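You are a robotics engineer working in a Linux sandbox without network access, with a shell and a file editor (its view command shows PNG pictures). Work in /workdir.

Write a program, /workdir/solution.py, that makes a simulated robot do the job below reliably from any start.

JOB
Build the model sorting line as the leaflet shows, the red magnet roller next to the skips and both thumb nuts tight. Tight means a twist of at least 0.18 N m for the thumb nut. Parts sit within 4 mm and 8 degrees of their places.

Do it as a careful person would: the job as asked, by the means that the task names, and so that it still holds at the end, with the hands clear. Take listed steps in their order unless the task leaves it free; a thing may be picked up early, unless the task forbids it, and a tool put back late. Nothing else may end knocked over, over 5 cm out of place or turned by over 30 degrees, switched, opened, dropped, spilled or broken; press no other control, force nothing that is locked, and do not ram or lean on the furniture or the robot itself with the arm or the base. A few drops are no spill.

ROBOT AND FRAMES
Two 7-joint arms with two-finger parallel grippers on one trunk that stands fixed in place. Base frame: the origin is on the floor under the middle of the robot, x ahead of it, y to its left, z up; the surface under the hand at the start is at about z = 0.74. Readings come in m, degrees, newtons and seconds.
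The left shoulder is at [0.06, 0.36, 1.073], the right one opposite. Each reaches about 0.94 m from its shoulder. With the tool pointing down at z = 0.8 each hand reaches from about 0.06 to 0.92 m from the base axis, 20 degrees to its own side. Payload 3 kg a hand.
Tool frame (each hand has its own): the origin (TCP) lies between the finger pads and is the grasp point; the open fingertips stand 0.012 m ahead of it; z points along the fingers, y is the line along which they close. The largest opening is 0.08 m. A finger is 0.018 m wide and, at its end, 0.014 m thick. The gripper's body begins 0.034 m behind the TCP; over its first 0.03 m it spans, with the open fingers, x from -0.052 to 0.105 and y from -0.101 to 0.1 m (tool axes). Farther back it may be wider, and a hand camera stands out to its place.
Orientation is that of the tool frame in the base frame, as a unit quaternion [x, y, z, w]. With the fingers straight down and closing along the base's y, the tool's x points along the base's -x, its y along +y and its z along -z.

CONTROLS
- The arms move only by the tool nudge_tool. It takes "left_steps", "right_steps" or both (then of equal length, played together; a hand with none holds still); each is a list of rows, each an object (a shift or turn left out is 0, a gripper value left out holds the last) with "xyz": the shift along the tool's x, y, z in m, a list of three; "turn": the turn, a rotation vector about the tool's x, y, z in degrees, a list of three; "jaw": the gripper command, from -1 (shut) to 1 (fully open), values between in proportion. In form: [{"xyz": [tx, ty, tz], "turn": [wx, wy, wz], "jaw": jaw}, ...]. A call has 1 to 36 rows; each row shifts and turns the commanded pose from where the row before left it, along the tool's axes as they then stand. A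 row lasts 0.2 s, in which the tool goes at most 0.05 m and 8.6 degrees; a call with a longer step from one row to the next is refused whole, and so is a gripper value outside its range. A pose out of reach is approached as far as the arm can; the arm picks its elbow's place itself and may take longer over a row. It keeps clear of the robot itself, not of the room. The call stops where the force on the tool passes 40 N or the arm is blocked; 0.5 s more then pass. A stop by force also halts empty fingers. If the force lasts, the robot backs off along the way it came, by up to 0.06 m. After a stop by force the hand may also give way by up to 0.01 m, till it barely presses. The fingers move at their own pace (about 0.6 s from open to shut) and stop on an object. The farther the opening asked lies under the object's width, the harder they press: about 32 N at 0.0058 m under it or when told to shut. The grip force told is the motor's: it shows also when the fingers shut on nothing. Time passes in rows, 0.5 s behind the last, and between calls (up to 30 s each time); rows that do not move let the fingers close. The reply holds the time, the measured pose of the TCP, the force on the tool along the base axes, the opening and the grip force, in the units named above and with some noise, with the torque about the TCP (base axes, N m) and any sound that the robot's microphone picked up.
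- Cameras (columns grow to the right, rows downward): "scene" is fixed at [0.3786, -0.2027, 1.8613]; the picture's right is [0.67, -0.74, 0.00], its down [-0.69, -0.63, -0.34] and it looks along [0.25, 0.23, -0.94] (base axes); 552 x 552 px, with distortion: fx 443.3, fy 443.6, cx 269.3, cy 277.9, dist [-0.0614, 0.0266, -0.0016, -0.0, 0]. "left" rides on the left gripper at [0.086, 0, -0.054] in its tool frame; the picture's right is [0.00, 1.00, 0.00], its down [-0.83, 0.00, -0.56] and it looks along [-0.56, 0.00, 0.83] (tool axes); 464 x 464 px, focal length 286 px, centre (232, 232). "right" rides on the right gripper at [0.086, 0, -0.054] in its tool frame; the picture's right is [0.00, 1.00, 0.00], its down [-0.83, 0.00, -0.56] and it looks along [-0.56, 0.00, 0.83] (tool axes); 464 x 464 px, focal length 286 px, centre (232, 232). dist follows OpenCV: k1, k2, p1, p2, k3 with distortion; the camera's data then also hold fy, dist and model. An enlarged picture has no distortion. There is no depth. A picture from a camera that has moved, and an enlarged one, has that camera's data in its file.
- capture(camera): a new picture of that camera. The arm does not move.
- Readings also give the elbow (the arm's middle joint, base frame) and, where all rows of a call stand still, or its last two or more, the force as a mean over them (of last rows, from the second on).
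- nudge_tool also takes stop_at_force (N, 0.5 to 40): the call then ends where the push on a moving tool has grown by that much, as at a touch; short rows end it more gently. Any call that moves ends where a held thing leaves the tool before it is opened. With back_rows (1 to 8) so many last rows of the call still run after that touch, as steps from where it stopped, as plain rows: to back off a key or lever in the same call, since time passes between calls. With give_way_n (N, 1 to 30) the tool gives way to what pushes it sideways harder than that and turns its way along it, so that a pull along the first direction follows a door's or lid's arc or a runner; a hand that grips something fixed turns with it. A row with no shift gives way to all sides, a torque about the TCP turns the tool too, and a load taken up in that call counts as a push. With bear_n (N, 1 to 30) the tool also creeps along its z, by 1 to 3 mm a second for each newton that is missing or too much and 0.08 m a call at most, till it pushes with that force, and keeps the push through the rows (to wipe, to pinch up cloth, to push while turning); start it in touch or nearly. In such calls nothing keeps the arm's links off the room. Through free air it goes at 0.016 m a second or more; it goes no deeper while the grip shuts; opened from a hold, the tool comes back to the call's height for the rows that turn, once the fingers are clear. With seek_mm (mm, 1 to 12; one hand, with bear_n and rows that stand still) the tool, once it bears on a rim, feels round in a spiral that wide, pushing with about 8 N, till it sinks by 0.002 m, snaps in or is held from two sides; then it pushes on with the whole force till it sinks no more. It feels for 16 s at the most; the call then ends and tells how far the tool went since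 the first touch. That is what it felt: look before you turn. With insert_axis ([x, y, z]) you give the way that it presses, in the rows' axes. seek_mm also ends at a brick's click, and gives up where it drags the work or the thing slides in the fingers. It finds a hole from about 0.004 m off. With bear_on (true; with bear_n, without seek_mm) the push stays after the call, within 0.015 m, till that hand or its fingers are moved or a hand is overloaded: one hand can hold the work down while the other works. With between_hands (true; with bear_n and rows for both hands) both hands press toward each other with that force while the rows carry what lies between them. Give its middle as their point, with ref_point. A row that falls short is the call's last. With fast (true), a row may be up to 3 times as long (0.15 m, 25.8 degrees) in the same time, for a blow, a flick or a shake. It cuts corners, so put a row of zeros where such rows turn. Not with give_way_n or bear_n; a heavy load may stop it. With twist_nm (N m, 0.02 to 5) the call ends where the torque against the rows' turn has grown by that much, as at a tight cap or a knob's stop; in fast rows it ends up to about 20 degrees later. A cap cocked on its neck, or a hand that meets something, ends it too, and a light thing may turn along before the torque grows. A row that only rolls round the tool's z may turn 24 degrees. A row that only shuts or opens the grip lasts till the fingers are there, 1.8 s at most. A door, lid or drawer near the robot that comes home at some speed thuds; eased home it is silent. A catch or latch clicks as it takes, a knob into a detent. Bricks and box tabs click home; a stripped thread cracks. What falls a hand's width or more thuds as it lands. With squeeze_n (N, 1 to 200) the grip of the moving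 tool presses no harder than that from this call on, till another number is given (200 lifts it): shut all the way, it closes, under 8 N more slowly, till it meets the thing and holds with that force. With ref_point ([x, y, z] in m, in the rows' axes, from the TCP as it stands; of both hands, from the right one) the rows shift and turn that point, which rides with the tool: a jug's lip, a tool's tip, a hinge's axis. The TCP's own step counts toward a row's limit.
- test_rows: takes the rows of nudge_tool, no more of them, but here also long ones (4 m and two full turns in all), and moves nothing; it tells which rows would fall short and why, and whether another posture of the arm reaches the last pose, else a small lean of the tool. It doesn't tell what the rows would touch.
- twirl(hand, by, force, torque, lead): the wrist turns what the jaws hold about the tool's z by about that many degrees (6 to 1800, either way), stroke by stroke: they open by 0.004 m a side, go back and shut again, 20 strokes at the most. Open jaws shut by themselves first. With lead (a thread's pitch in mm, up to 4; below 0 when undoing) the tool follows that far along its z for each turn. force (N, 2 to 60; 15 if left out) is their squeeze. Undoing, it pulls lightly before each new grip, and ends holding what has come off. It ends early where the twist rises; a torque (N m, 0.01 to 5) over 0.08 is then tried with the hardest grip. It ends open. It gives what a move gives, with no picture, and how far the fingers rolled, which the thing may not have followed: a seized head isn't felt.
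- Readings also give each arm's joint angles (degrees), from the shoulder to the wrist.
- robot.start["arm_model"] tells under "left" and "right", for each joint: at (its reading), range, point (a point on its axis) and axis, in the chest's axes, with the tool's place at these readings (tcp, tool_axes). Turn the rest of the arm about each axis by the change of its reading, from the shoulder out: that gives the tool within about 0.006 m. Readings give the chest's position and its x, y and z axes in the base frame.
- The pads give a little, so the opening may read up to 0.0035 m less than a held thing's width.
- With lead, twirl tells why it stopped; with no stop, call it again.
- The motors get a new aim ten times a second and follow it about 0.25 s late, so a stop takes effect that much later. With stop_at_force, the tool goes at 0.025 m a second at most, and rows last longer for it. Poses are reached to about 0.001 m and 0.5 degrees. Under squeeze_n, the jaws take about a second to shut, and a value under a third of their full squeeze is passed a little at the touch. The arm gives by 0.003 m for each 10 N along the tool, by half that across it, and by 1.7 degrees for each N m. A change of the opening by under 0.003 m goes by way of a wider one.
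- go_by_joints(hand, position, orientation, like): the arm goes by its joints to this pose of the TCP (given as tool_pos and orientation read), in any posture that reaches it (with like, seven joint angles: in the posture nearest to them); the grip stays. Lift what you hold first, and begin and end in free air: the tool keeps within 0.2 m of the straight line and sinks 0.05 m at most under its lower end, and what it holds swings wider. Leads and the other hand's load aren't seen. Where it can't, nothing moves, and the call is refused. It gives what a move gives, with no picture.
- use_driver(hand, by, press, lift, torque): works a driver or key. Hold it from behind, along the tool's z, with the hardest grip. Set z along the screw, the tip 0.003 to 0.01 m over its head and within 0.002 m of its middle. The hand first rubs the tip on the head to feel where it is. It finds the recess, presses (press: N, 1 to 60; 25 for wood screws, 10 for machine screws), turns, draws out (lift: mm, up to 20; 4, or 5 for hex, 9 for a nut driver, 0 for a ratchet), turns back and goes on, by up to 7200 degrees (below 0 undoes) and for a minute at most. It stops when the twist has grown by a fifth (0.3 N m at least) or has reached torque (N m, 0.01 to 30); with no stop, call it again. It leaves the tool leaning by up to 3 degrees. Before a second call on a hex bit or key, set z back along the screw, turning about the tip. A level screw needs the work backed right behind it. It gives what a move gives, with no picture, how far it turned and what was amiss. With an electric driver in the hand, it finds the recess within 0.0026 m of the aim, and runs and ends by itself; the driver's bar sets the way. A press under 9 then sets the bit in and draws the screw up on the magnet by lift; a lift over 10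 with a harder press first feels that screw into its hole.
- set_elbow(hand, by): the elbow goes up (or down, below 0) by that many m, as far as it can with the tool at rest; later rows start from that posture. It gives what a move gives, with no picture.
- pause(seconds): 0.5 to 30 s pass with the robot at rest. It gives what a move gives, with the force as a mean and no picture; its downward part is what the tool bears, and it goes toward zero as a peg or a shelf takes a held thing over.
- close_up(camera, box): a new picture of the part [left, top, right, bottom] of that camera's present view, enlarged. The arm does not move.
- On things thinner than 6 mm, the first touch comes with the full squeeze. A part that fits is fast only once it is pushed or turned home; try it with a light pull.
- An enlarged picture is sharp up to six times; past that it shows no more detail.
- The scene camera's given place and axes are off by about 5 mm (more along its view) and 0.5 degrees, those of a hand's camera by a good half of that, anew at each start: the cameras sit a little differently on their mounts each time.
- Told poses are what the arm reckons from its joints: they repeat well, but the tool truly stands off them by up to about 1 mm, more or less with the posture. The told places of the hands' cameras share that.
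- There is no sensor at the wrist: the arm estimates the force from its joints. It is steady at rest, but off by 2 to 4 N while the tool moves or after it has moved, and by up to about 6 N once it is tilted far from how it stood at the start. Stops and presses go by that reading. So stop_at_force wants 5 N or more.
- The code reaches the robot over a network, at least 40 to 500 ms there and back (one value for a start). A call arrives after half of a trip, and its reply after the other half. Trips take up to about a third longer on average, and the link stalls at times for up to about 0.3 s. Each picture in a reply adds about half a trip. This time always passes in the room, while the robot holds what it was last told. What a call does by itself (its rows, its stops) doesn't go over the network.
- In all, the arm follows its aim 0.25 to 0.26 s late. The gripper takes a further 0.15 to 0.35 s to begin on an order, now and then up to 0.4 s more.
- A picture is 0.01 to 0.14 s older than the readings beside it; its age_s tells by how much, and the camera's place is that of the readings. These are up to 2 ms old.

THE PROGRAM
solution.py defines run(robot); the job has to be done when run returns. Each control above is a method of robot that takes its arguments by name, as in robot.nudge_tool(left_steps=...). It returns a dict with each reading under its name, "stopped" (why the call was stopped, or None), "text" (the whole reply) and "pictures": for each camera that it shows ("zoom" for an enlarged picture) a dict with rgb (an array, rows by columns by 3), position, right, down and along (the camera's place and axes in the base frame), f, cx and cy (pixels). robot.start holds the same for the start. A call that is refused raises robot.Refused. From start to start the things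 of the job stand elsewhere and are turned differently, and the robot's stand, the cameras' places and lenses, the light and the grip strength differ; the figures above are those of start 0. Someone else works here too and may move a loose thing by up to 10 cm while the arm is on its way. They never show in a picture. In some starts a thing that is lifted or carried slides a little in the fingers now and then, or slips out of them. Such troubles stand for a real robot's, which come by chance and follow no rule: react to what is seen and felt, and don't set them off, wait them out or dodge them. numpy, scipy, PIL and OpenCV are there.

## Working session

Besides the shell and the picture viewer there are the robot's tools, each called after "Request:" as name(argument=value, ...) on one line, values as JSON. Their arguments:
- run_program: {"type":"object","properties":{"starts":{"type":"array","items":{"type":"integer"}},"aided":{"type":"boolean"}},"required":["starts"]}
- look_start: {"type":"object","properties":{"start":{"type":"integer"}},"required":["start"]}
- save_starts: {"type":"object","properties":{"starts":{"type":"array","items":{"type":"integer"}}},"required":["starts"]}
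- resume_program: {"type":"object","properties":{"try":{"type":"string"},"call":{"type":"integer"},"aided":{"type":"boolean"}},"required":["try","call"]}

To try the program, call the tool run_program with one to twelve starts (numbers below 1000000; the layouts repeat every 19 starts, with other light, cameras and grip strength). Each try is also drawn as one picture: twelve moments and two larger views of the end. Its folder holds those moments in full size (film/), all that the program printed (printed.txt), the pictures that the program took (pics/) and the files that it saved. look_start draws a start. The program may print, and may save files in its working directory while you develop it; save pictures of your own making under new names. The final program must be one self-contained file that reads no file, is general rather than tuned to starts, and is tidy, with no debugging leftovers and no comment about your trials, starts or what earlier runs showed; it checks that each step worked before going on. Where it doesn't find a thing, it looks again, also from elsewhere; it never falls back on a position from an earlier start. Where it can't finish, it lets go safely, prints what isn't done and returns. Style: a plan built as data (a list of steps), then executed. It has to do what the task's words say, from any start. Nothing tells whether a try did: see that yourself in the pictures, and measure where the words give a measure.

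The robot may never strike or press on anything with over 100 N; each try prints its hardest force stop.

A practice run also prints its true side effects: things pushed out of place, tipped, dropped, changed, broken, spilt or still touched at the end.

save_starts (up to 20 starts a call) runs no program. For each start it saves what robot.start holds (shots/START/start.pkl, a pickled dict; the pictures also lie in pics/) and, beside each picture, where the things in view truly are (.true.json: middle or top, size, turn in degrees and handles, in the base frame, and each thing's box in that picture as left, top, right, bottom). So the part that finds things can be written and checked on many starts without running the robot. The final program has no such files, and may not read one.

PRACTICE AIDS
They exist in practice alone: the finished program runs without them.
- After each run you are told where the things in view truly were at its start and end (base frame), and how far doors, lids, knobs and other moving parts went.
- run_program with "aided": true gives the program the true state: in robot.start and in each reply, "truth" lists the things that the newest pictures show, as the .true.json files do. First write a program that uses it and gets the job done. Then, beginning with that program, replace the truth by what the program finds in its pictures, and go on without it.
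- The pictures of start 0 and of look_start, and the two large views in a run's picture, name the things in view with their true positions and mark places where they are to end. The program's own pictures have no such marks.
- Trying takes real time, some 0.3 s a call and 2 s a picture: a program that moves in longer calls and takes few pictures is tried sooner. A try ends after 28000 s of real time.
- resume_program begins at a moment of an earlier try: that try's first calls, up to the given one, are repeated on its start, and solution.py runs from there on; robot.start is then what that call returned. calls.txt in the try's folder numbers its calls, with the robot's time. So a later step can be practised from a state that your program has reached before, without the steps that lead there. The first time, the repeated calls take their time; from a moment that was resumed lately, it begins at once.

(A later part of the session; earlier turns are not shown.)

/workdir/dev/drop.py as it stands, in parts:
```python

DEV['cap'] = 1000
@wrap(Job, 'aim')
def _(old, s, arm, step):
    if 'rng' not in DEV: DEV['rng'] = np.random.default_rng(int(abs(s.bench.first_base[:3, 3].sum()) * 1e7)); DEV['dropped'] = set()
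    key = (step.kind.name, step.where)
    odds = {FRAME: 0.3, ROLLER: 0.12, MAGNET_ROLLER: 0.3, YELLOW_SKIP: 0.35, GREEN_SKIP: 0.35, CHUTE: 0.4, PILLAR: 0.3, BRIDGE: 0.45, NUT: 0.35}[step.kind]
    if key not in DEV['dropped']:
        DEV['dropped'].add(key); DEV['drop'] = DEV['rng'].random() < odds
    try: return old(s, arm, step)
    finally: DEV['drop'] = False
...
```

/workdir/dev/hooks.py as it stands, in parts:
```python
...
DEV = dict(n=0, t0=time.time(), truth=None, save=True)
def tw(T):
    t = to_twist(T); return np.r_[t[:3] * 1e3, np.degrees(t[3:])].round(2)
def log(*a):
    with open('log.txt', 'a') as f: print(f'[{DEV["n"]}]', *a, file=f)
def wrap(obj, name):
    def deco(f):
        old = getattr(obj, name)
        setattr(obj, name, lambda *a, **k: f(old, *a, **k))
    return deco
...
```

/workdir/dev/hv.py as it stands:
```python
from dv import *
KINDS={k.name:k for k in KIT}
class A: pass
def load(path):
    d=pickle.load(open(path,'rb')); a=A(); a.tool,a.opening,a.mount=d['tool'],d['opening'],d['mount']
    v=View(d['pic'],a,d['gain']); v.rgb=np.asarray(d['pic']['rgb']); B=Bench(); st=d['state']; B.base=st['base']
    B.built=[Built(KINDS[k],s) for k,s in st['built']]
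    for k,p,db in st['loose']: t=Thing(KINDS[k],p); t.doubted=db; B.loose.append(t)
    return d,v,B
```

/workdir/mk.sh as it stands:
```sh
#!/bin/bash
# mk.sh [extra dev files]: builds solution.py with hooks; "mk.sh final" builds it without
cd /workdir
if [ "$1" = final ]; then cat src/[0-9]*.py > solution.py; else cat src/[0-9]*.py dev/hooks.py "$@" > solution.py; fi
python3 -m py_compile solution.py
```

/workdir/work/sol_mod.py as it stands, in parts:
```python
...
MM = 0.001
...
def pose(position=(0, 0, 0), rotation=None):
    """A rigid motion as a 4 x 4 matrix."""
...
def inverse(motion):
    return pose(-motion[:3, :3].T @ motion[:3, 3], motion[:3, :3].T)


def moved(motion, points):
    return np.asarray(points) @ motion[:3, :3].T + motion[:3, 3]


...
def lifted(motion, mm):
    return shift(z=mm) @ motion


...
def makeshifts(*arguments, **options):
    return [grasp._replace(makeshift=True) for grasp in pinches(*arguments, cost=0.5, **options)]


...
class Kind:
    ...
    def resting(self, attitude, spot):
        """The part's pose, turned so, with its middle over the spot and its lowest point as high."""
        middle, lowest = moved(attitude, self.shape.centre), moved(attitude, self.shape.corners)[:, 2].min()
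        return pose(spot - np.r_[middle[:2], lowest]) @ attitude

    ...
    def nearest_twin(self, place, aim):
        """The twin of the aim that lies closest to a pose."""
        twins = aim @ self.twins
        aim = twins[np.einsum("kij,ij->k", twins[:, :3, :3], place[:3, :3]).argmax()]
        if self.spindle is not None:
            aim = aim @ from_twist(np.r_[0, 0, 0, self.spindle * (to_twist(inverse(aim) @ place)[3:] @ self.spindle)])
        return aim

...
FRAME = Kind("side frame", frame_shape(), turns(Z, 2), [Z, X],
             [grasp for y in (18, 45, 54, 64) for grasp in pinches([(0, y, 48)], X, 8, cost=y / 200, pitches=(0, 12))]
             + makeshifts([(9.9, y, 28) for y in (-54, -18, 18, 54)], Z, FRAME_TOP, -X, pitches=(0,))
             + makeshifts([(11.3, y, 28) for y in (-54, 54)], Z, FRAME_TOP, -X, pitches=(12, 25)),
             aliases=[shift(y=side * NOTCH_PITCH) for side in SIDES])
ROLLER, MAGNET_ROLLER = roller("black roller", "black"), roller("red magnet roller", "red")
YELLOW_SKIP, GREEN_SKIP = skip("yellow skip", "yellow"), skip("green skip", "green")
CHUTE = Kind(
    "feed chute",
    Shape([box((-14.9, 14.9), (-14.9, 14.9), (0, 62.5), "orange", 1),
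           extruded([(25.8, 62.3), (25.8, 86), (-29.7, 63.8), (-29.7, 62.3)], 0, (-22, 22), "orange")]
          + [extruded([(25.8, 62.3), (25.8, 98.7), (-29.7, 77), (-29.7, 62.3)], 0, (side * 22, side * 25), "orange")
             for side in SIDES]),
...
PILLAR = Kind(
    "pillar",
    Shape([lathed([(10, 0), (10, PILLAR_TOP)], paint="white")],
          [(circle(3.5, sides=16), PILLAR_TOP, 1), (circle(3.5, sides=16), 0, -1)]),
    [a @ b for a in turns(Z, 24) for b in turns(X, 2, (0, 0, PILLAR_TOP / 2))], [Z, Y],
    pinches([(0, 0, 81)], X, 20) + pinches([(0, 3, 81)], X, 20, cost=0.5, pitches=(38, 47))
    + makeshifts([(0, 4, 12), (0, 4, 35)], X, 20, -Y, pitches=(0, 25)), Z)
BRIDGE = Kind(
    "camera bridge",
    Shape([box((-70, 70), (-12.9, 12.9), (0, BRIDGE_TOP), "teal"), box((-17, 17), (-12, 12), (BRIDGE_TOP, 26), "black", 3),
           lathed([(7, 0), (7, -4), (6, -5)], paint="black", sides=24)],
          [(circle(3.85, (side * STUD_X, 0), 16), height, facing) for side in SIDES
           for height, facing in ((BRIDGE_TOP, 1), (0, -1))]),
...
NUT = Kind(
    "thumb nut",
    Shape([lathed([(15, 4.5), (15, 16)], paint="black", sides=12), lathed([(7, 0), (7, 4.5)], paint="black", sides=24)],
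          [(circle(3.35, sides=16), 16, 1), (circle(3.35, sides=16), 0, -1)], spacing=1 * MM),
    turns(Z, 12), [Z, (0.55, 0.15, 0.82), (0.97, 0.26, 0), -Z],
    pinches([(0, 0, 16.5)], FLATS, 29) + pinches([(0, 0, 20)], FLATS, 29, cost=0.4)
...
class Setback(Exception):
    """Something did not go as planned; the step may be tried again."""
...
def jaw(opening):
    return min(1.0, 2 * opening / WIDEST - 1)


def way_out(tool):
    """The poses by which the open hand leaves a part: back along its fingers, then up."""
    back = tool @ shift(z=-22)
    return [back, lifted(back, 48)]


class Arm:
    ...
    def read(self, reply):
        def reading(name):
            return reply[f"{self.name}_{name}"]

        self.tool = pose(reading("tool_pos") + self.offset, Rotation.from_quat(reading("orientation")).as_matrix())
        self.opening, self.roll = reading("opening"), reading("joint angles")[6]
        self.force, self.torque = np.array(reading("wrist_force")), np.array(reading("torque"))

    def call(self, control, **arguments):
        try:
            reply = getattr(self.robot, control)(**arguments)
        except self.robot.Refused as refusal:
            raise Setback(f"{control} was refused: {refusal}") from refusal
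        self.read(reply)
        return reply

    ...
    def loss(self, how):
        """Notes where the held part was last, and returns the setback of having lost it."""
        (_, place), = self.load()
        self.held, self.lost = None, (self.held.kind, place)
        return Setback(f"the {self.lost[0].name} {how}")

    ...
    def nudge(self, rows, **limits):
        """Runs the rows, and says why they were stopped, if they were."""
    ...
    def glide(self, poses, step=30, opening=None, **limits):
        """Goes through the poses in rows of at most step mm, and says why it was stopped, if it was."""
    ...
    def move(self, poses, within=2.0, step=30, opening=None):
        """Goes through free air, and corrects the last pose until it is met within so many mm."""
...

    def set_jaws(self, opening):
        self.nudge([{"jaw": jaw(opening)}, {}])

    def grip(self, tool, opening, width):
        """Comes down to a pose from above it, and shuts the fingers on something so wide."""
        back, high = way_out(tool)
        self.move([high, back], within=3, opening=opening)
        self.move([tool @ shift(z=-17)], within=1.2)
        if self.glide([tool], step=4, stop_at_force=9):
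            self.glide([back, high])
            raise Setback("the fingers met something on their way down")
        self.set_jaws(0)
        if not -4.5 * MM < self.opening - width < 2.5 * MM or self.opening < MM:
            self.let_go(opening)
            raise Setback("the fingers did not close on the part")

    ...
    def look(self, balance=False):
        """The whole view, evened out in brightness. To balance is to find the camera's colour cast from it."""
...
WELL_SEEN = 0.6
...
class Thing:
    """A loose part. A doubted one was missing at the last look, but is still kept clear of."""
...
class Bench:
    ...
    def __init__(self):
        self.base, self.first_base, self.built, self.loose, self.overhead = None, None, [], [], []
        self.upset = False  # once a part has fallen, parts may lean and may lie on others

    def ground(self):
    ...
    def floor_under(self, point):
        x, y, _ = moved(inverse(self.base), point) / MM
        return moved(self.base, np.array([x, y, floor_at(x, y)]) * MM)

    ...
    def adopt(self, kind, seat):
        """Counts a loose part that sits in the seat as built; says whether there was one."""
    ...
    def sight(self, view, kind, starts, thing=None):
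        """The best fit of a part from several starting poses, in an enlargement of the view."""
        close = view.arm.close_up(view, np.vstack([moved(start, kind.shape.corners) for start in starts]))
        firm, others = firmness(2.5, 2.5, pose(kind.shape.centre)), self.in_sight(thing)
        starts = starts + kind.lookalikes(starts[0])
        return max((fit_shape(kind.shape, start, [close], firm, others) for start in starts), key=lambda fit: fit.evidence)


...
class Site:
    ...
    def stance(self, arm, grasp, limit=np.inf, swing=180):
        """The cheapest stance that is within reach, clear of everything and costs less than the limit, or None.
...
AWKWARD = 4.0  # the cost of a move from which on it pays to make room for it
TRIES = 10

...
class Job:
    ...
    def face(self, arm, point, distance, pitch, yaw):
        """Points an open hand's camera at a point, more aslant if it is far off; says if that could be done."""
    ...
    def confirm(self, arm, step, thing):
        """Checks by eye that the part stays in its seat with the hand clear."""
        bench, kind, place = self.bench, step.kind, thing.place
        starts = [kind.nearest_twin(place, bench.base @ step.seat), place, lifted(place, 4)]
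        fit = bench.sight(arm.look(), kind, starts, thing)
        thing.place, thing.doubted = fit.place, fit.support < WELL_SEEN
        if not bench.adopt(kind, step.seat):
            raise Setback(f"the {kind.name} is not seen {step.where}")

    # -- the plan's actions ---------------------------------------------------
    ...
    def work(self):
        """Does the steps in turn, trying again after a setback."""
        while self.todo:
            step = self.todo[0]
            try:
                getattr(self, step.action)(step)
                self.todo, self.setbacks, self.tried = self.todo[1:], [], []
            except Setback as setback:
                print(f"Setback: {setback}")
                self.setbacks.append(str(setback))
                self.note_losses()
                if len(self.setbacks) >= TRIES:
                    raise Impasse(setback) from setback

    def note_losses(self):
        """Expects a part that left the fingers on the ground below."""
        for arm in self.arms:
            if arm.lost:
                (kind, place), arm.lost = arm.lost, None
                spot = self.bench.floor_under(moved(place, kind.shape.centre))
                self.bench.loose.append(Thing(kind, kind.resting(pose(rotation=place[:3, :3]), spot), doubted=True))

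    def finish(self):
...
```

```bash
cd /workdir && python3 - <<'EOF'
import sys; sys.path.insert(0,'dev'); from ed import *
sub(SH,'''makeshifts([(0, 4, 12), (0, 4, 35)], X, 20, -Y, pitches=(0, 25)), Z)''','''makeshifts([(0, 4, 12), (0, 4, 35), (0, 7, 5)], X, 20, -Y, pitches=(0, 25, 45)), Z)''')
EOF
export OMP_NUM_THREADS=1 OPENBLAS_NUM_THREADS=1; time NEAR=1 N=16 timeout 570 python3 dev/t_cov.py pillar skip chute bridge frame
```

```text
side frame [0. 0. 1.] D:0.5 D:0.5 D:0.4 D:0.4 D:0.6 D:0.4 D:0.4 D:0.3 D:0.3 D:0.3 D:0.3 D:0.3 D:0.5 D:0.4 D:0.5 D:0.5
side frame [1. 0. 0.] H45:1.5 H45:0.7 H45:1.2 H45:0.6 -@13,-20,52 H45:1.5 H45:1.5 H45:1.9 H45:1.4 H45:1.4 H45:1.4 H45:0.5 H45:1.4 H45:0.6 H45:1.5 H45:0.5
yellow skip [0. 0. 1.] D:0.3 D:0.2 D:0.5 D:0.4 D:0.3 D:0.6 D:0.3 D:0.7 D:0.3 D:0.3 -@14,96,4 D:0.3 D:0.4 D:0.3 D:0.7 D:0.2
yellow skip [1. 0. 0.] T:0.6@18,12,-124 H45:0.7 H45:0.6 H45:0.6 P:2.4 P:4.9 H45:0.6 P:2.2 -@18,-70,-4 H45:0.6 P:3.0 P:3.9 T:5.5@8,36,-122 H45:0.8 P:3.5 H51:1.2
yellow skip [0. 1. 0.] D:3.5 -@16,-31,136 H45:0.5 H45:0.5 D:4.0 P:2.3 H58:0.6 H52:1.7 D:3.5 H52:1.5 H51:0.6 H45:2.4 H45:0.5 H51:0.7 H45:0.6 H45:0.5
yellow skip [-0. -0. -1.] H73:2.2 H71:0.6 H71:0.5 H71:0.6 H72:2.2 H71:0.5 H71:0.5 H72:2.4 H72:1.1 H72:1.1 H71:0.9 H72:1.3 H72:1.2 H72:1.2 H67:0.6 H71:0.6
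green skip [0. 0. 1.] D:0.4 D:0.4 D:0.5 D:0.4 D:0.4 D:0.5 D:0.3 D:0.4 D:0.5 D:0.4 D:0.5 D:0.4 D:0.6 D:0.4 D:0.4 D:0.6
green skip [1. 0. 0.] H45:0.5 -@6,-69,-40 -@17,69,58 H51:0.7 P:2.9 H57:1.8 -@17,66,-42 H51:0.6 H45:0.6 P:6.1 D:5.4 H51:0.7 P:4.1 H45:0.5 H45:0.6 -@6,-6,119
green skip [0. 1. 0.] -@13,128,22 H45:0.6 H51:1.2 H45:0.6 P:2.2 H45:0.6 P:2.3 H51:0.5 H51:0.7 H45:0.7 H45:0.5 H51:0.6 H51:0.7 H45:0.8 H45:0.6 P:2.3
green skip [-0. -0. -1.] -@8,72,-58 H67:0.5 H71:2.4 H67:0.6 H67:0.5 H67:0.5 H67:0.9 H67:0.5 H67:0.5 H67:0.6 H67:0.8 H67:0.6 H67:0.6 H67:0.5 H67:0.5 -@12,110,36
feed chute [0. 0. 1.] D:1.4 D:0.2 D:0.3 D:0.3 D:0.4 D:0.3 D:0.3 D:0.3 D:1.6 D:0.4 D:0.2 D:0.7 D:0.5 D:1.3 D:1.9 D:2.0
feed chute [1.  0.  0.2] H45:3.3 P:4.8 P:3.5 P:3.8 P:3.6 P:3.6 P:3.6 T:5.2@16,129,-87 H45:3.4 P:3.6 H45:3.4 P:6.4 P:4.0 T:3.1@13,127,-98 P:3.8 P:4.9
feed chute [-1.   0.   0.2] P:3.6 P:3.5 P:3.6 P:3.5 -@8,120,-7 P:3.6 P:3.5 D:6.1 T:5.2@16,125,45 P:6.7 P:3.5 H60:2.9 -@15,114,-50 H45:3.4 P:3.6 P:3.6
feed chute [ 0.  -1.   0.2] D:4.4 H51:3.1 D:2.8 -@0,128,-6 -@16,-72,82 D:3.0 -@5,104,2 D:3.1 H60:2.9 -@11,112,-17 H52:3.1 D:4.4 D:2.9 H45:3.3 D:2.8 P:2.1
feed chute [0.  1.  0.2] D:2.8 D:5.3 D:2.9 H51:3.1 D:3.7 -@7,98,-14 D:3.1 D:3.5 P:1.9 D:2.7 H51:6.0 D:3.1 -@7,122,82 -@4,101,53 -@6,126,-26 H45:5.7
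feed chute [ 0.   0.4 -0.9] H71:1.0 H70:1.2 H71:1.4 H71:1.0 H71:1.0 H71:1.0 H71:1.0 H71:1.0 H71:1.0 H71:1.0 H71:1.0 H71:1.1 H71:1.0 H71:1.4 H70:1.1 H71:1.0
pillar [0. 0. 1.] D:0.4 D:0.2 D:0.3 D:0.4 D:0.2 D:0.2 D:0.2 D:0.3 D:0.3 D:0.3 D:0.3 D:0.3 D:0.2 D:0.2 D:0.3 D:0.2
pillar [0. 1. 0.] H49:0.9 H49:0.6 H45:1.0 H45:0.8 D:3.7 H49:1.1 D:4.8 H45:0.9 -@13,127,95 -@0,102,-23 D:3.2 -@5,45,-174 H45:0.7 H49:0.7 D:4.0 D:3.8
camera bridge [0. 0. 1.] D:1.7 D:0.4 D:2.2 D:0.1 D:1.7 D:0.1 D:5.3 D:4.5 D:2.0 D:2.0 D:1.9 D:0.1 D:4.8 D:0.1 D:3.5 D:0.2
camera bridge [0. 1. 0.] -@5,71,144 H45:2.4 D:5.4 -@12,-9,44 H64:1.1 -@18,66,131 D:7.2 -@5,99,51 H64:0.7 H45:0.6 D:5.6 H45:1.2 H64:0.6 -@10,-59,86 -@7,102,18 H64:0.6
camera bridge [-0. -0. -1.] H71:0.6 H71:0.6 H71:0.7 -@13,122,111 -@5,8,171 H71:0.6 H71:0.5 H71:1.1 -@10,98,97 H71:0.9 H71:1.9 H71:0.6 -@15,48,144 H71:0.6 H71:0.6 H67:3.6
real	5m5.917s
user	9m36.271s
sys	0m0.564s
```

```bash
cd /workdir && python3 - <<'EOF'
import sys; sys.path.insert(0,'dev'); from ed import *
sub(B,'''        self.upset = False  # once a part has fallen, parts may lean and may lie on others
''','''        self.upset = False  # after a mishap, parts may lean and may lie on others
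''')
sub(A,'''    def set_jaws(self, opening):
        self.nudge([{"jaw": jaw(opening)}, {}])
''','''    def set_jaws(self, opening, **limits):
        self.nudge([{"jaw": jaw(opening)}, {}], **limits)
''')
sub(A,'''        self.set_jaws(0)
''','''        self.set_jaws(0, give_way_n=12)
''')
sub(J,'''        """Checks by eye that the part stays in its seat with the hand clear."""
        bench, kind, place = self.bench, step.kind, thing.place
        starts = [kind.nearest_twin(place, bench.base @ step.seat), place, lifted(place, 4)]
        fit = bench.sight(arm.look(), kind, starts, thing)
        thing.place, thing.doubted = fit.place, fit.support < WELL_SEEN
        if not bench.adopt(kind, step.seat):
            raise Setback(f"the {kind.name} is not seen {step.where}")
''','''        """Checks by eye, from a second side if need be, that the part stays in its seat with the hand clear."""
        def seated():
            fit = bench.sight(arm.look(), kind, starts, thing)
            thing.place, thing.doubted = fit.place, fit.support < WELL_SEEN
            return bench.adopt(kind, step.seat)

        bench, kind, place = self.bench, step.kind, thing.place
        starts = [kind.nearest_twin(place, bench.base @ step.seat), place, lifted(place, 4)]
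        if not (seated() or self.face(arm, thing.middle, 0.22, 0, 0) and seated()):
            raise Setback(f"the {kind.name} is not seen {step.where}")
''')
sub(J,'''                self.note_losses()
''','''                self.note_losses(step)
''')
sub(J,'''    def note_losses(self):
        """Expects a part that left the fingers on the ground below."""
        for arm in self.arms:
            if arm.lost:
                (kind, place), arm.lost = arm.lost, None
                spot = self.bench.floor_under(moved(place, kind.shape.centre))
                self.bench.loose.append(Thing(kind, kind.resting(pose(rotation=place[:3, :3]), spot), doubted=True))
''','''    def note_losses(self, step):
        """Expects a part that left the fingers on the ground below, or in its seat if it was right over that."""
        bench = self.bench
        bench.upset = True
        for arm in self.arms:
            if arm.lost:
                (kind, place), arm.lost = arm.lost, None
                expected = kind.nearest_twin(place, bench.base @ step.seat)
                if kind is not step.kind or np.linalg.norm((expected - place)[:2, 3]) > 4 * MM:
                    expected = kind.resting(pose(rotation=place[:3, :3]), bench.floor_under(moved(place, kind.shape.centre)))
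                bench.loose.append(Thing(kind, expected, doubted=True))
''')
sub(J,'TRIES = 10','TRIES = 14')
EOF
cat >> dev/hooks.py <<'EOF'
@wrap(Arm, 'set_jaws')
def _(old, s, opening, **limits):
    t = s.tool; old(s, opening, **limits)
    if limits: log('  shut moved', tw(inverse(t) @ s.tool), 'F', s.force, 'opening', s.opening)
EOF
python3 - <<'EOF'
s=open('/workdir/dev/drop.py').read()
s=s.replace("DEV['cap'] = 1000","DEV['cap'] = 900")
s=s.replace("{FRAME: 0.3, ROLLER: 0.12, MAGNET_ROLLER: 0.3, YELLOW_SKIP: 0.35, GREEN_SKIP: 0.35, CHUTE: 0.4, PILLAR: 0.3, BRIDGE: 0.45, NUT: 0.35}","{FRAME: 0.15, ROLLER: 0.12, MAGNET_ROLLER: 0.2, YELLOW_SKIP: 0.25, GREEN_SKIP: 0.25, CHUTE: 0.3, PILLAR: 0.25, BRIDGE: 0.3, NUT: 0.25}")
s+='''
@wrap(Job, 'lower')
def _(old, s, arm, step, stance):
    key = ('low', step.kind.name, step.where)
    if key not in DEV['dropped'] and (DEV['dropped'].add(key) or DEV['rng'].random() < 0.09):
        h = step.depth + DEV['rng'].uniform(-4, 12)
        arm.move([lifted(stance.tool, step.depth + 12)], step=10); arm.glide([lifted(stance.tool, h)], step=3, stop_at_force=8)
        arm.call('nudge_tool', **{f'{arm.name}_steps': [{'jaw': jaw(stance.opening)}, {}]}); log('FORCED DROP at seat', step.kind.name, round(h - step.depth, 1))
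        e = arm.loss('slipped out of the fingers'); arm.glide(way_out(arm.tool)); raise e
    return old(s, arm, step, stance)
'''
open('/workdir/dev/drop.py','w').write(s)
EOF
./mk.sh dev/drop.py; rm -rf runs/00* runs/01*
```

```text
(no output)
```

Request:
run_program(starts=[114,115,116,117,118,119,120,121,122,123,124,125])

```text
start 114: the program ran to its end; ended at 1226 s after 528 calls; force stops 0; side effects: none; picture: runs/030_start114/film.png
truly, at the start (base frame, m): side frame middle [0.722, 0.325, 0.779], turned -90.0 degrees; pillar middle [0.765, -0.26, 0.79], turned -90.0 degrees; green skip middle [0.68, -0.193, 0.768], turned 91.0 degrees; side frame middle [0.778, 0.325, 0.779], turned -90.0 degrees; pillar middle [0.765, -0.32, 0.79], turned -90.0 degrees; yellow skip middle [0.647, -0.358, 0.768], turned -176.0 degrees; roller middle [0.625, 0.405, 0.762], turned -90.0 degrees; roller middle [0.625, 0.325, 0.762], turned -90.0 degrees; roller middle [0.625, 0.285, 0.762], turned -90.0 degrees; roller middle [0.625, 0.245, 0.762], turned -90.0 degrees; magnet roller middle [0.625, 0.365, 0.762], turned -90.0 degrees; feed chute middle [0.758, 0.041, 0.798], turned 164.0 degrees; camera bridge middle [0.824, -0.392, 0.756], turned 5.0 degrees; thumb nut middle [0.574, -0.193, 0.756], turned 26.0 degrees; thumb nut middle [0.5, -0.279, 0.749], turned 27.0 degrees; sorting line base middle [0.6, 0.033, 0.809], turned -90.0 degrees
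truly, at the end (base frame, m): side frame middle [0.633, 0.039, 0.782], turned -90.0 degrees; pillar middle [0.543, 0.058, 0.806], turned 119.0 degrees; green skip middle [0.567, -0.092, 0.774], turned 90.0 degrees; side frame middle [0.565, 0.039, 0.782], turned -90.0 degrees; pillar middle [0.655, 0.058, 0.806], turned -62.0 degrees; yellow skip middle [0.633, -0.093, 0.774], turned -90.0 degrees; roller middle [0.599, 0.002, 0.802], turned -90.0 degrees; roller middle [0.598, 0.112, 0.802], turned 90.0 degrees; roller middle [0.6, 0.076, 0.802], turned -90.0 degrees; roller middle [0.599, 0.038, 0.802], turned -90.0 degrees; magnet roller middle [0.599, -0.033, 0.802], turned -91.0 degrees; feed chute middle [0.599, 0.159, 0.804], turned -90.0 degrees; camera bridge middle [0.6, 0.058, 0.859], turned 90.0 degrees; thumb nut middle [0.655, 0.057, 0.865], turned 24.0 degrees; thumb nut middle [0.543, 0.057, 0.865], turned -8.0 degrees; orange t-shirt middle [0.604, 0.607, 0.77], its own corners (two of the hem, then the upper outer ends) [[0.636, 0.618, 0.748], [0.61, 0.625, 0.741], [0.545, 0.693, 0.741], [0.631, 0.507, 0.742]], the middle of its top edge [0.56, 0.59, 0.742], 22% lying open
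Setback: the black roller slipped out of the fingers
Setback: the black roller slipped out of the fingers
Setback: the black roller could not go in as it was held
Setback: the black roller slipped out of the fingers
Setback: the green skip slipped out of the fingers
Setback: the feed chute slipped out of the fingers
Setback: the pillar slipped out of the fingers
Setback: the pillar slipped out of the fingers
Setback: the pillar could not go in as it was held
Setback: the pillar slipped out of the fingers

start 115: the program ran to its end; ended at 471 s after 200 calls; force stops 0; side effects: none; picture: runs/030_start115/film.png
truly, at the start (base frame, m): side frame middle [0.722, 0.375, 0.779], turned -90.0 degrees; pillar middle [0.765, -0.21, 0.79], turned -90.0 degrees; green skip middle [0.68, -0.135, 0.768], turned -90.0 degrees; side frame middle [0.778, 0.375, 0.779], turned -90.0 degrees; pillar middle [0.765, -0.27, 0.79], turned -90.0 degrees; yellow skip middle [0.68, -0.21, 0.768], turned -90.0 degrees; roller middle [0.625, 0.455, 0.762], turned -90.0 degrees; roller middle [0.625, 0.375, 0.762], turned -90.0 degrees; roller middle [0.625, 0.335, 0.762], turned -90.0 degrees; roller middle [0.625, 0.295, 0.762], turned -90.0 degrees; magnet roller middle [0.625, 0.415, 0.762], turned -90.0 degrees; feed chute middle [0.602, -0.136, 0.798], turned 70.0 degrees; camera bridge middle [0.832, -0.294, 0.755], turned -173.0 degrees; thumb nut middle [0.513, -0.178, 0.756], turned -88.0 degrees; thumb nut middle [0.61, -0.237, 0.756], turned 32.0 degrees; sorting line base middle [0.6, 0.083, 0.809], turned -90.0 degrees
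truly, at the end (base frame, m): side frame middle [0.563, 0.091, 0.782], turned -90.0 degrees; pillar middle [0.765, -0.21, 0.79], turned -90.0 degrees; green skip middle [0.68, -0.135, 0.768], turned -90.0 degrees; side frame middle [0.634, 0.091, 0.782], turned -90.0 degrees; pillar middle [0.765, -0.27, 0.79], turned -90.0 degrees; yellow skip middle [0.68, -0.21, 0.768], turned -90.0 degrees; roller middle [0.625, 0.455, 0.762], turned -90.0 degrees; roller middle [0.625, 0.375, 0.762], turned -90.0 degrees; roller middle [0.625, 0.335, 0.762], turned -90.0 degrees; roller middle [0.625, 0.295, 0.762], turned -90.0 degrees; magnet roller middle [0.587, 0.067, 0.774], turned -162.0 degrees; feed chute middle [0.602, -0.136, 0.798], turned 70.0 degrees; camera bridge middle [0.832, -0.294, 0.755], turned -173.0 degrees; thumb nut middle [0.513, -0.178, 0.756], turned -88.0 degrees; thumb nut middle [0.61, -0.237, 0.756], turned 32.0 degrees; orange t-shirt middle [0.604, 0.657, 0.77], its own corners (two of the hem, then the upper outer ends) [[0.636, 0.668, 0.748], [0.61, 0.675, 0.741], [0.545, 0.743, 0.741], [0.631, 0.557, 0.742]], the middle of its top edge [0.56, 0.64, 0.742], 22% lying open
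Setback: the red magnet roller slipped out of the fingers
Setback: no red magnet roller can be taken as it was seen to lie
Setback: no red magnet roller can be taken as it was seen to lie
Setback: no red magnet roller can be taken as it was seen to lie
Setback: no red magnet roller can be taken as it was seen to lie
Setback: there is no room to take the red magnet roller
Setback: no red magnet roller can be taken as it was seen to lie
Setback: no red magnet roller can be taken as it was seen to lie
Setback: no red magnet roller can be taken as it was seen to lie
Setback: no red magnet roller can be taken as it was seen to lie
Setback: no red magnet roller can be taken as it was seen to lie
Setback: no red magnet roller can be taken as it was seen to lie
Setback: no red magnet roller can be taken as it was seen to lie
Setback: no red magnet roller can be taken as it was seen to lie
Stopped: no red magnet roller can be taken as it was seen to lie
Not done: fit the red magnet roller in notch 1 from the skips
Not done: fit the black roller in notch 2 from the skips
Not done: fit the black roller in notch 3 from the skips
Not done: fit the black roller in notch 4 from the skips
Not done: fit the black roller in notch 5 from the skips
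Not done: fit the yellow skip in the far pocket
Not done: fit the green skip in the near pocket
Not done: fit the feed chute in the square pocket
Not done: fit the pillar over the far stud
Not done: fit the pillar over the near stud
Not done: fit the camera bridge on the pillars
Not done: fit the thumb nut on the far stud
Not done: fit the thumb nut on the near stud
Not done: tighten the thumb nut on the far stud
Not done: tighten the thumb nut on the near stud

start 116: the program ran to its end; ended at 1111 s after 428 calls; force stops 0; side effects: none; picture: runs/030_start116/film.png
truly, at the start (base frame, m): side frame middle [0.772, 0.275, 0.779], turned -90.0 degrees; pillar middle [0.815, -0.31, 0.79], turned -90.0 degrees; green skip middle [0.73, -0.235, 0.768], turned -90.0 degrees; side frame middle [0.828, 0.275, 0.779], turned -90.0 degrees; pillar middle [0.815, -0.37, 0.79], turned -90.0 degrees; yellow skip middle [0.708, -0.31, 0.768], turned -61.0 degrees; roller middle [0.675, 0.354, 0.762], turned -90.0 degrees; roller middle [0.675, 0.274, 0.762], turned -90.0 degrees; roller middle [0.675, 0.234, 0.762], turned -90.0 degrees; roller middle [0.675, 0.194, 0.762], turned -90.0 degrees; magnet roller middle [0.675, 0.314, 0.762], turned -90.0 degrees; feed chute middle [0.905, -0.326, 0.79], turned -85.0 degrees; camera bridge middle [0.601, -0.386, 0.764], turned -95.0 degrees; thumb nut middle [0.561, -0.214, 0.756], turned -144.0 degrees; thumb nut middle [0.613, -0.333, 0.756], turned 58.0 degrees; sorting line base middle [0.65, -0.017, 0.809], turned -90.0 degrees
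truly, at the end (base frame, m): side frame middle [0.616, -0.011, 0.782], turned -90.0 degrees; pillar middle [0.705, 0.007, 0.806], turned -82.0 degrees; green skip middle [0.618, -0.143, 0.774], turned -90.0 degrees; side frame middle [0.684, -0.011, 0.782], turned -90.0 degrees; pillar middle [0.594, 0.007, 0.806], turned -67.0 degrees; yellow skip middle [0.683, -0.143, 0.774], turned 90.0 degrees; roller middle [0.65, -0.047, 0.802], turned -90.0 degrees; roller middle [0.65, -0.011, 0.802], turned -90.0 degrees; roller middle [0.651, 0.06, 0.802], turned -90.0 degrees; roller middle [0.65, 0.024, 0.802], turned -90.0 degrees; magnet roller middle [0.65, -0.084, 0.802], turned -90.0 degrees; feed chute middle [0.65, 0.109, 0.804], turned -89.0 degrees; camera bridge middle [0.651, 0.007, 0.859], turned -90.0 degrees; thumb nut middle [0.706, 0.007, 0.865], turned -174.0 degrees; thumb nut middle [0.594, 0.007, 0.865], turned 23.0 degrees; orange t-shirt middle [0.654, 0.557, 0.77], its own corners (two of the hem, then the upper outer ends) [[0.686, 0.568, 0.748], [0.66, 0.575, 0.741], [0.596, 0.643, 0.741], [0.681, 0.457, 0.742]], the middle of its top edge [0.61, 0.54, 0.742], 22% lying open
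Setback: the yellow skip is not where it was
Setback: the green skip slipped out of the fingers
Setback: the pillar was in the way

start 117: the program ran to its end; ended at 1213 s after 548 calls; force stops 0; side effects: none; picture: runs/030_start117/film.png
truly, at the start (base frame, m): side frame middle [0.722, 0.325, 0.779], turned -90.0 degrees; pillar middle [0.765, -0.26, 0.79], turned -90.0 degrees; green skip middle [0.721, -0.109, 0.768], turned -155.0 degrees; side frame middle [0.778, 0.325, 0.779], turned -90.0 degrees; pillar middle [0.765, -0.32, 0.79], turned -90.0 degrees; yellow skip middle [0.662, -0.206, 0.768], turned 50.0 degrees; roller middle [0.625, 0.405, 0.762], turned -90.0 degrees; roller middle [0.625, 0.325, 0.762], turned -90.0 degrees; roller middle [0.625, 0.285, 0.762], turned -90.0 degrees; roller middle [0.625, 0.245, 0.762], turned -90.0 degrees; magnet roller middle [0.625, 0.365, 0.762], turned -90.0 degrees; feed chute middle [0.761, -0.386, 0.79], turned -98.0 degrees; camera bridge middle [0.496, -0.203, 0.757], turned 150.0 degrees; thumb nut middle [0.6, -0.185, 0.756], turned -90.0 degrees; thumb nut middle [0.6, -0.255, 0.756], turned -90.0 degrees; orange t-shirt middle [0.604, 0.607, 0.77], its own corners (two of the hem, then the upper outer ends) [[0.636, 0.618, 0.748], [0.61, 0.625, 0.741], [0.545, 0.693, 0.741], [0.631, 0.507, 0.742]], the middle of its top edge [0.56, 0.59, 0.742], 22% lying open
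truly, at the end (base frame, m): side frame middle [0.567, 0.038, 0.782], turned -90.0 degrees; pillar middle [0.657, 0.056, 0.806], turned -75.0 degrees; green skip middle [0.568, -0.094, 0.774], turned -90.0 degrees; side frame middle [0.635, 0.039, 0.782], turned -90.0 degrees; pillar middle [0.544, 0.056, 0.806], turned -24.0 degrees; yellow skip middle [0.634, -0.093, 0.774], turned 90.0 degrees; roller middle [0.6, 0.002, 0.802], turned -90.0 degrees; roller middle [0.6, 0.111, 0.802], turned -90.0 degrees; roller middle [0.601, 0.074, 0.802], turned -90.0 degrees; roller middle [0.6, 0.038, 0.802], turned 90.0 degrees; magnet roller middle [0.601, -0.034, 0.802], turned -90.0 degrees; feed chute middle [0.6, 0.159, 0.804], turned -90.0 degrees; camera bridge middle [0.6, 0.056, 0.859], turned 90.0 degrees; thumb nut middle [0.545, 0.057, 0.865], turned -93.0 degrees; thumb nut middle [0.657, 0.057, 0.865], turned -119.0 degrees; orange t-shirt middle [0.604, 0.607, 0.77], its own corners (two of the hem, then the upper outer ends) [[0.636, 0.618, 0.748], [0.61, 0.625, 0.741], [0.545, 0.693, 0.741], [0.631, 0.507, 0.742]], the middle of its top edge [0.56, 0.59, 0.742], 22% lying open
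Setback: the red magnet roller slipped out of the fingers
Setback: the black roller slipped out of the fingers
Setback: the yellow skip slipped out of the fingers
Setback: the feed chute slipped out of the fingers
Setback: the feed chute could not go in as it was held
Setback: the feed chute slipped out of the fingers
Setback: the pillar slipped out of the fingers
Setback: the pillar slipped out of the fingers
Setback: no pillar can be taken as it was seen to lie
Setback: the pillar could not go in as it was held
Setback: the pillar does not go in

start 118: the program ran to its end; ended at 1269 s after 556 calls; force stops 0; side effects: none; picture: runs/030_start118/film.png
truly, at the start (base frame, m): side frame middle [0.772, 0.275, 0.779], turned -90.0 degrees; pillar middle [0.815, -0.31, 0.79], turned -90.0 degrees; green skip middle [0.73, -0.235, 0.768], turned -90.0 degrees; side frame middle [0.828, 0.275, 0.779], turned -90.0 degrees; pillar middle [0.815, -0.37, 0.79], turned -90.0 degrees; yellow skip middle [0.75, -0.328, 0.768], turned -95.0 degrees; roller middle [0.675, 0.355, 0.762], turned -90.0 degrees; roller middle [0.675, 0.275, 0.762], turned -90.0 degrees; roller middle [0.675, 0.235, 0.762], turned -90.0 degrees; roller middle [0.675, 0.195, 0.762], turned -90.0 degrees; magnet roller middle [0.675, 0.315, 0.762], turned -90.0 degrees; feed chute middle [0.83, -0.12, 0.798], turned -78.0 degrees; camera bridge middle [0.593, -0.336, 0.763], turned 13.0 degrees; thumb nut middle [0.65, -0.235, 0.756], turned -90.0 degrees; thumb nut middle [0.65, -0.305, 0.756], turned -90.0 degrees; sorting line base middle [0.65, -0.017, 0.809], turned -90.0 degrees
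truly, at the end (base frame, m): side frame middle [0.616, -0.011, 0.782], turned -90.0 degrees; pillar middle [0.594, 0.007, 0.806], turned 173.0 degrees; green skip middle [0.617, -0.143, 0.774], turned -90.0 degrees; side frame middle [0.684, -0.011, 0.782], turned -90.0 degrees; pillar middle [0.705, 0.008, 0.806], turned -89.0 degrees; yellow skip middle [0.683, -0.143, 0.774], turned 90.0 degrees; roller middle [0.65, -0.047, 0.802], turned -89.0 degrees; roller middle [0.65, 0.026, 0.802], turned -90.0 degrees; roller middle [0.649, -0.012, 0.802], turned -90.0 degrees; roller middle [0.65, 0.061, 0.802], turned 91.0 degrees; magnet roller middle [0.65, -0.083, 0.802], turned -90.0 degrees; feed chute middle [0.649, 0.109, 0.804], turned -90.0 degrees; camera bridge middle [0.65, 0.007, 0.859], turned 90.0 degrees; thumb nut middle [0.593, 0.007, 0.865], turned -154.0 degrees; thumb nut middle [0.705, 0.007, 0.865], turned -123.0 degrees; orange t-shirt middle [0.654, 0.557, 0.77], its own corners (two of the hem, then the upper outer ends) [[0.686, 0.568, 0.748], [0.66, 0.575, 0.741], [0.596, 0.643, 0.741], [0.681, 0.457, 0.742]], the middle of its top edge [0.61, 0.54, 0.742], 22% lying open
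truly, parts that move: recycling station waste flap turns from 0 (shut) to 70 (open) degrees: -0 at the start, -0 to -0 on the way, -0 at the end
Setback: the black roller slipped out of the fingers
Setback: the black roller could not go in as it was held
Setback: the black roller could not go in as it was held
Setback: the black roller could not go in as it was held
Setback: the feed chute slipped out of the fingers
Setback: the feed chute could not go in as it was held
Setback: the pillar slipped out of the fingers
Setback: the pillar slipped out of the fingers

start 119: the program ran to its end; ended at 712 s after 415 calls; force stops 0; side effects: none; picture: runs/030_start119/film.png
truly, at the start (base frame, m): side frame middle [0.722, 0.275, 0.779], turned -90.0 degrees; pillar middle [0.765, -0.31, 0.79], turned -90.0 degrees; green skip middle [0.68, -0.235, 0.768], turned -90.0 degrees; side frame middle [0.778, 0.275, 0.779], turned -90.0 degrees; pillar middle [0.765, -0.37, 0.79], turned -90.0 degrees; yellow skip middle [0.68, -0.31, 0.768], turned -90.0 degrees; roller middle [0.625, 0.354, 0.762], turned -90.0 degrees; roller middle [0.625, 0.274, 0.762], turned -90.0 degrees; roller middle [0.625, 0.234, 0.762], turned -90.0 degrees; roller middle [0.625, 0.194, 0.762], turned -90.0 degrees; magnet roller middle [0.625, 0.314, 0.762], turned -90.0 degrees; feed chute middle [0.842, -0.31, 0.79], turned -171.0 degrees; camera bridge middle [0.645, -0.377, 0.767], turned -90.0 degrees; thumb nut middle [0.543, -0.225, 0.756], turned -151.0 degrees; thumb nut middle [0.541, -0.288, 0.756], turned -35.0 degrees; sorting line base middle [0.6, -0.017, 0.809], turned -90.0 degrees
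truly, at the end (base frame, m): side frame middle [0.564, -0.012, 0.782], turned -90.0 degrees; pillar middle [0.656, 0.006, 0.806], turned -57.0 degrees; green skip middle [0.568, -0.144, 0.774], turned -90.0 degrees; side frame middle [0.635, -0.012, 0.782], turned -90.0 degrees; pillar middle [0.623, -0.196, 0.757], turned 85.0 degrees; yellow skip middle [0.633, -0.143, 0.774], turned -90.0 degrees; roller middle [0.6, -0.048, 0.802], turned 90.0 degrees; roller middle [0.601, 0.06, 0.802], turned -90.0 degrees; roller middle [0.603, 0.024, 0.802], turned -90.0 degrees; roller middle [0.601, -0.012, 0.802], turned -90.0 degrees; magnet roller middle [0.599, -0.084, 0.802], turned 90.0 degrees; feed chute middle [0.601, 0.108, 0.804], turned -90.0 degrees; camera bridge middle [0.645, -0.377, 0.767], turned -90.0 degrees; thumb nut middle [0.543, -0.225, 0.756], turned -151.0 degrees; thumb nut middle [0.541, -0.288, 0.756], turned -35.0 degrees; orange t-shirt middle [0.604, 0.557, 0.77], its own corners (two of the hem, then the upper outer ends) [[0.636, 0.568, 0.748], [0.61, 0.575, 0.741], [0.546, 0.643, 0.741], [0.631, 0.457, 0.742]], the middle of its top edge [0.56, 0.54, 0.742], 22% lying open
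truly, parts that move: recycling station waste flap turns from 0 (shut) to 70 (open) degrees: -0 at the start, -0 to -0 on the way, -0 at the end
Setback: the red magnet roller slipped out of the fingers
Setback: the black roller slipped out of the fingers
Setback: the base was not where it had been
Setback: the pillar slipped out of the fingers
Setback: no pillar can be taken as it was seen to lie
Setback: the pillar slipped out of the fingers
Setback: no pillar can be taken as it was seen to lie
Setback: no pillar can be taken as it was seen to lie
Setback: no pillar can be taken as it was seen to lie
Setback: no pillar can be taken as it was seen to lie
Setback: no pillar can be taken as it was seen to lie
Setback: no pillar can be taken as it was seen to lie
Setback: no pillar can be taken as it was seen to lie
Setback: no pillar can be taken as it was seen to lie
Setback: no pillar can be taken as it was seen to lie
Setback: no pillar can be taken as it was seen to lie
Setback: no pillar can be taken as it was seen to lie
Setback: no pillar can be taken as it was seen to lie
Stopped: no pillar can be taken as it was seen to lie
Not done: fit the pillar over the near stud
Not done: fit the camera bridge on the pillars
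Not done: fit the thumb nut on the far stud
Not done: fit the thumb nut on the near stud
Not done: tighten the thumb nut on the far stud
Not done: tighten the thumb nut on the near stud

start 120: the program ran to its end; ended at 206 s after 116 calls; force stops 0; side effects: none; picture: runs/030_start120/film.png
truly, at the start (base frame, m): side frame middle [0.722, 0.225, 0.779], turned -90.0 degrees; pillar middle [0.765, -0.36, 0.79], turned -90.0 degrees; green skip middle [0.68, -0.285, 0.768], turned -90.0 degrees; side frame middle [0.778, 0.225, 0.779], turned -90.0 degrees; pillar middle [0.765, -0.42, 0.79], turned -90.0 degrees; yellow skip middle [0.641, -0.366, 0.768], turned 10.0 degrees; roller middle [0.625, 0.304, 0.762], turned -90.0 degrees; roller middle [0.625, 0.224, 0.762], turned -90.0 degrees; roller middle [0.625, 0.184, 0.762], turned -90.0 degrees; roller middle [0.625, 0.144, 0.762], turned -90.0 degrees; magnet roller middle [0.625, 0.264, 0.762], turned -90.0 degrees; feed chute middle [0.835, -0.446, 0.79], turned 6.0 degrees; camera bridge middle [0.645, -0.427, 0.767], turned -90.0 degrees; thumb nut middle [0.546, -0.336, 0.756], turned -14.0 degrees; thumb nut middle [0.524, -0.396, 0.756], turned -20.0 degrees; sorting line base middle [0.6, -0.067, 0.809], turned -90.0 degrees
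truly, at the end (base frame, m): side frame middle [0.635, -0.059, 0.782], turned -90.0 degrees; pillar middle [0.765, -0.36, 0.79], turned -90.0 degrees; green skip middle [0.68, -0.285, 0.768], turned -90.0 degrees; side frame middle [0.705, 0.017, 0.756], turned -90.0 degrees; pillar middle [0.765, -0.42, 0.79], turned -90.0 degrees; yellow skip middle [0.641, -0.366, 0.768], turned 10.0 degrees; roller middle [0.625, 0.304, 0.762], turned -90.0 degrees; roller middle [0.625, 0.224, 0.762], turned -90.0 degrees; roller middle [0.625, 0.184, 0.762], turned -90.0 degrees; roller middle [0.625, 0.144, 0.762], turned -90.0 degrees; magnet roller middle [0.625, 0.264, 0.762], turned -90.0 degrees; feed chute middle [0.835, -0.446, 0.79], turned 6.0 degrees; camera bridge middle [0.645, -0.427, 0.767], turned -90.0 degrees; thumb nut middle [0.546, -0.336, 0.756], turned -14.0 degrees; thumb nut middle [0.524, -0.396, 0.756], turned -20.0 degrees; orange t-shirt middle [0.604, 0.507, 0.77], its own corners (two of the hem, then the upper outer ends) [[0.636, 0.518, 0.748], [0.61, 0.525, 0.741], [0.546, 0.593, 0.741], [0.631, 0.407, 0.742]], the middle of its top edge [0.56, 0.49, 0.742], 22% lying open
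Setback: the side frame slipped out of the fingers
Setback: no side frame can be taken as it was seen to lie
Setback: no side frame can be taken as it was seen to lie
Setback: no side frame can be taken as it was seen to lie
Setback: no side frame can be taken as it was seen to lie
Setback: no side frame can be taken as it was seen to lie
Setback: no side frame can be taken as it was seen to lie
Setback: no side frame can be taken as it was seen to lie
Setback: no side frame can be taken as it was seen to lie
Setback: no side frame can be taken as it was seen to lie
Setback: no side frame can be taken as it was seen to lie
Setback: no side frame can be taken as it was seen to lie
Setback: no side frame can be taken as it was seen to lie
Setback: no side frame can be taken as it was seen to lie
Setback: no side frame can be taken as it was seen to lie
Stopped: no side frame can be taken as it was seen to lie
Not done: fit the side frame in the near slot
Not done: fit the red magnet roller in notch 1 from the skips
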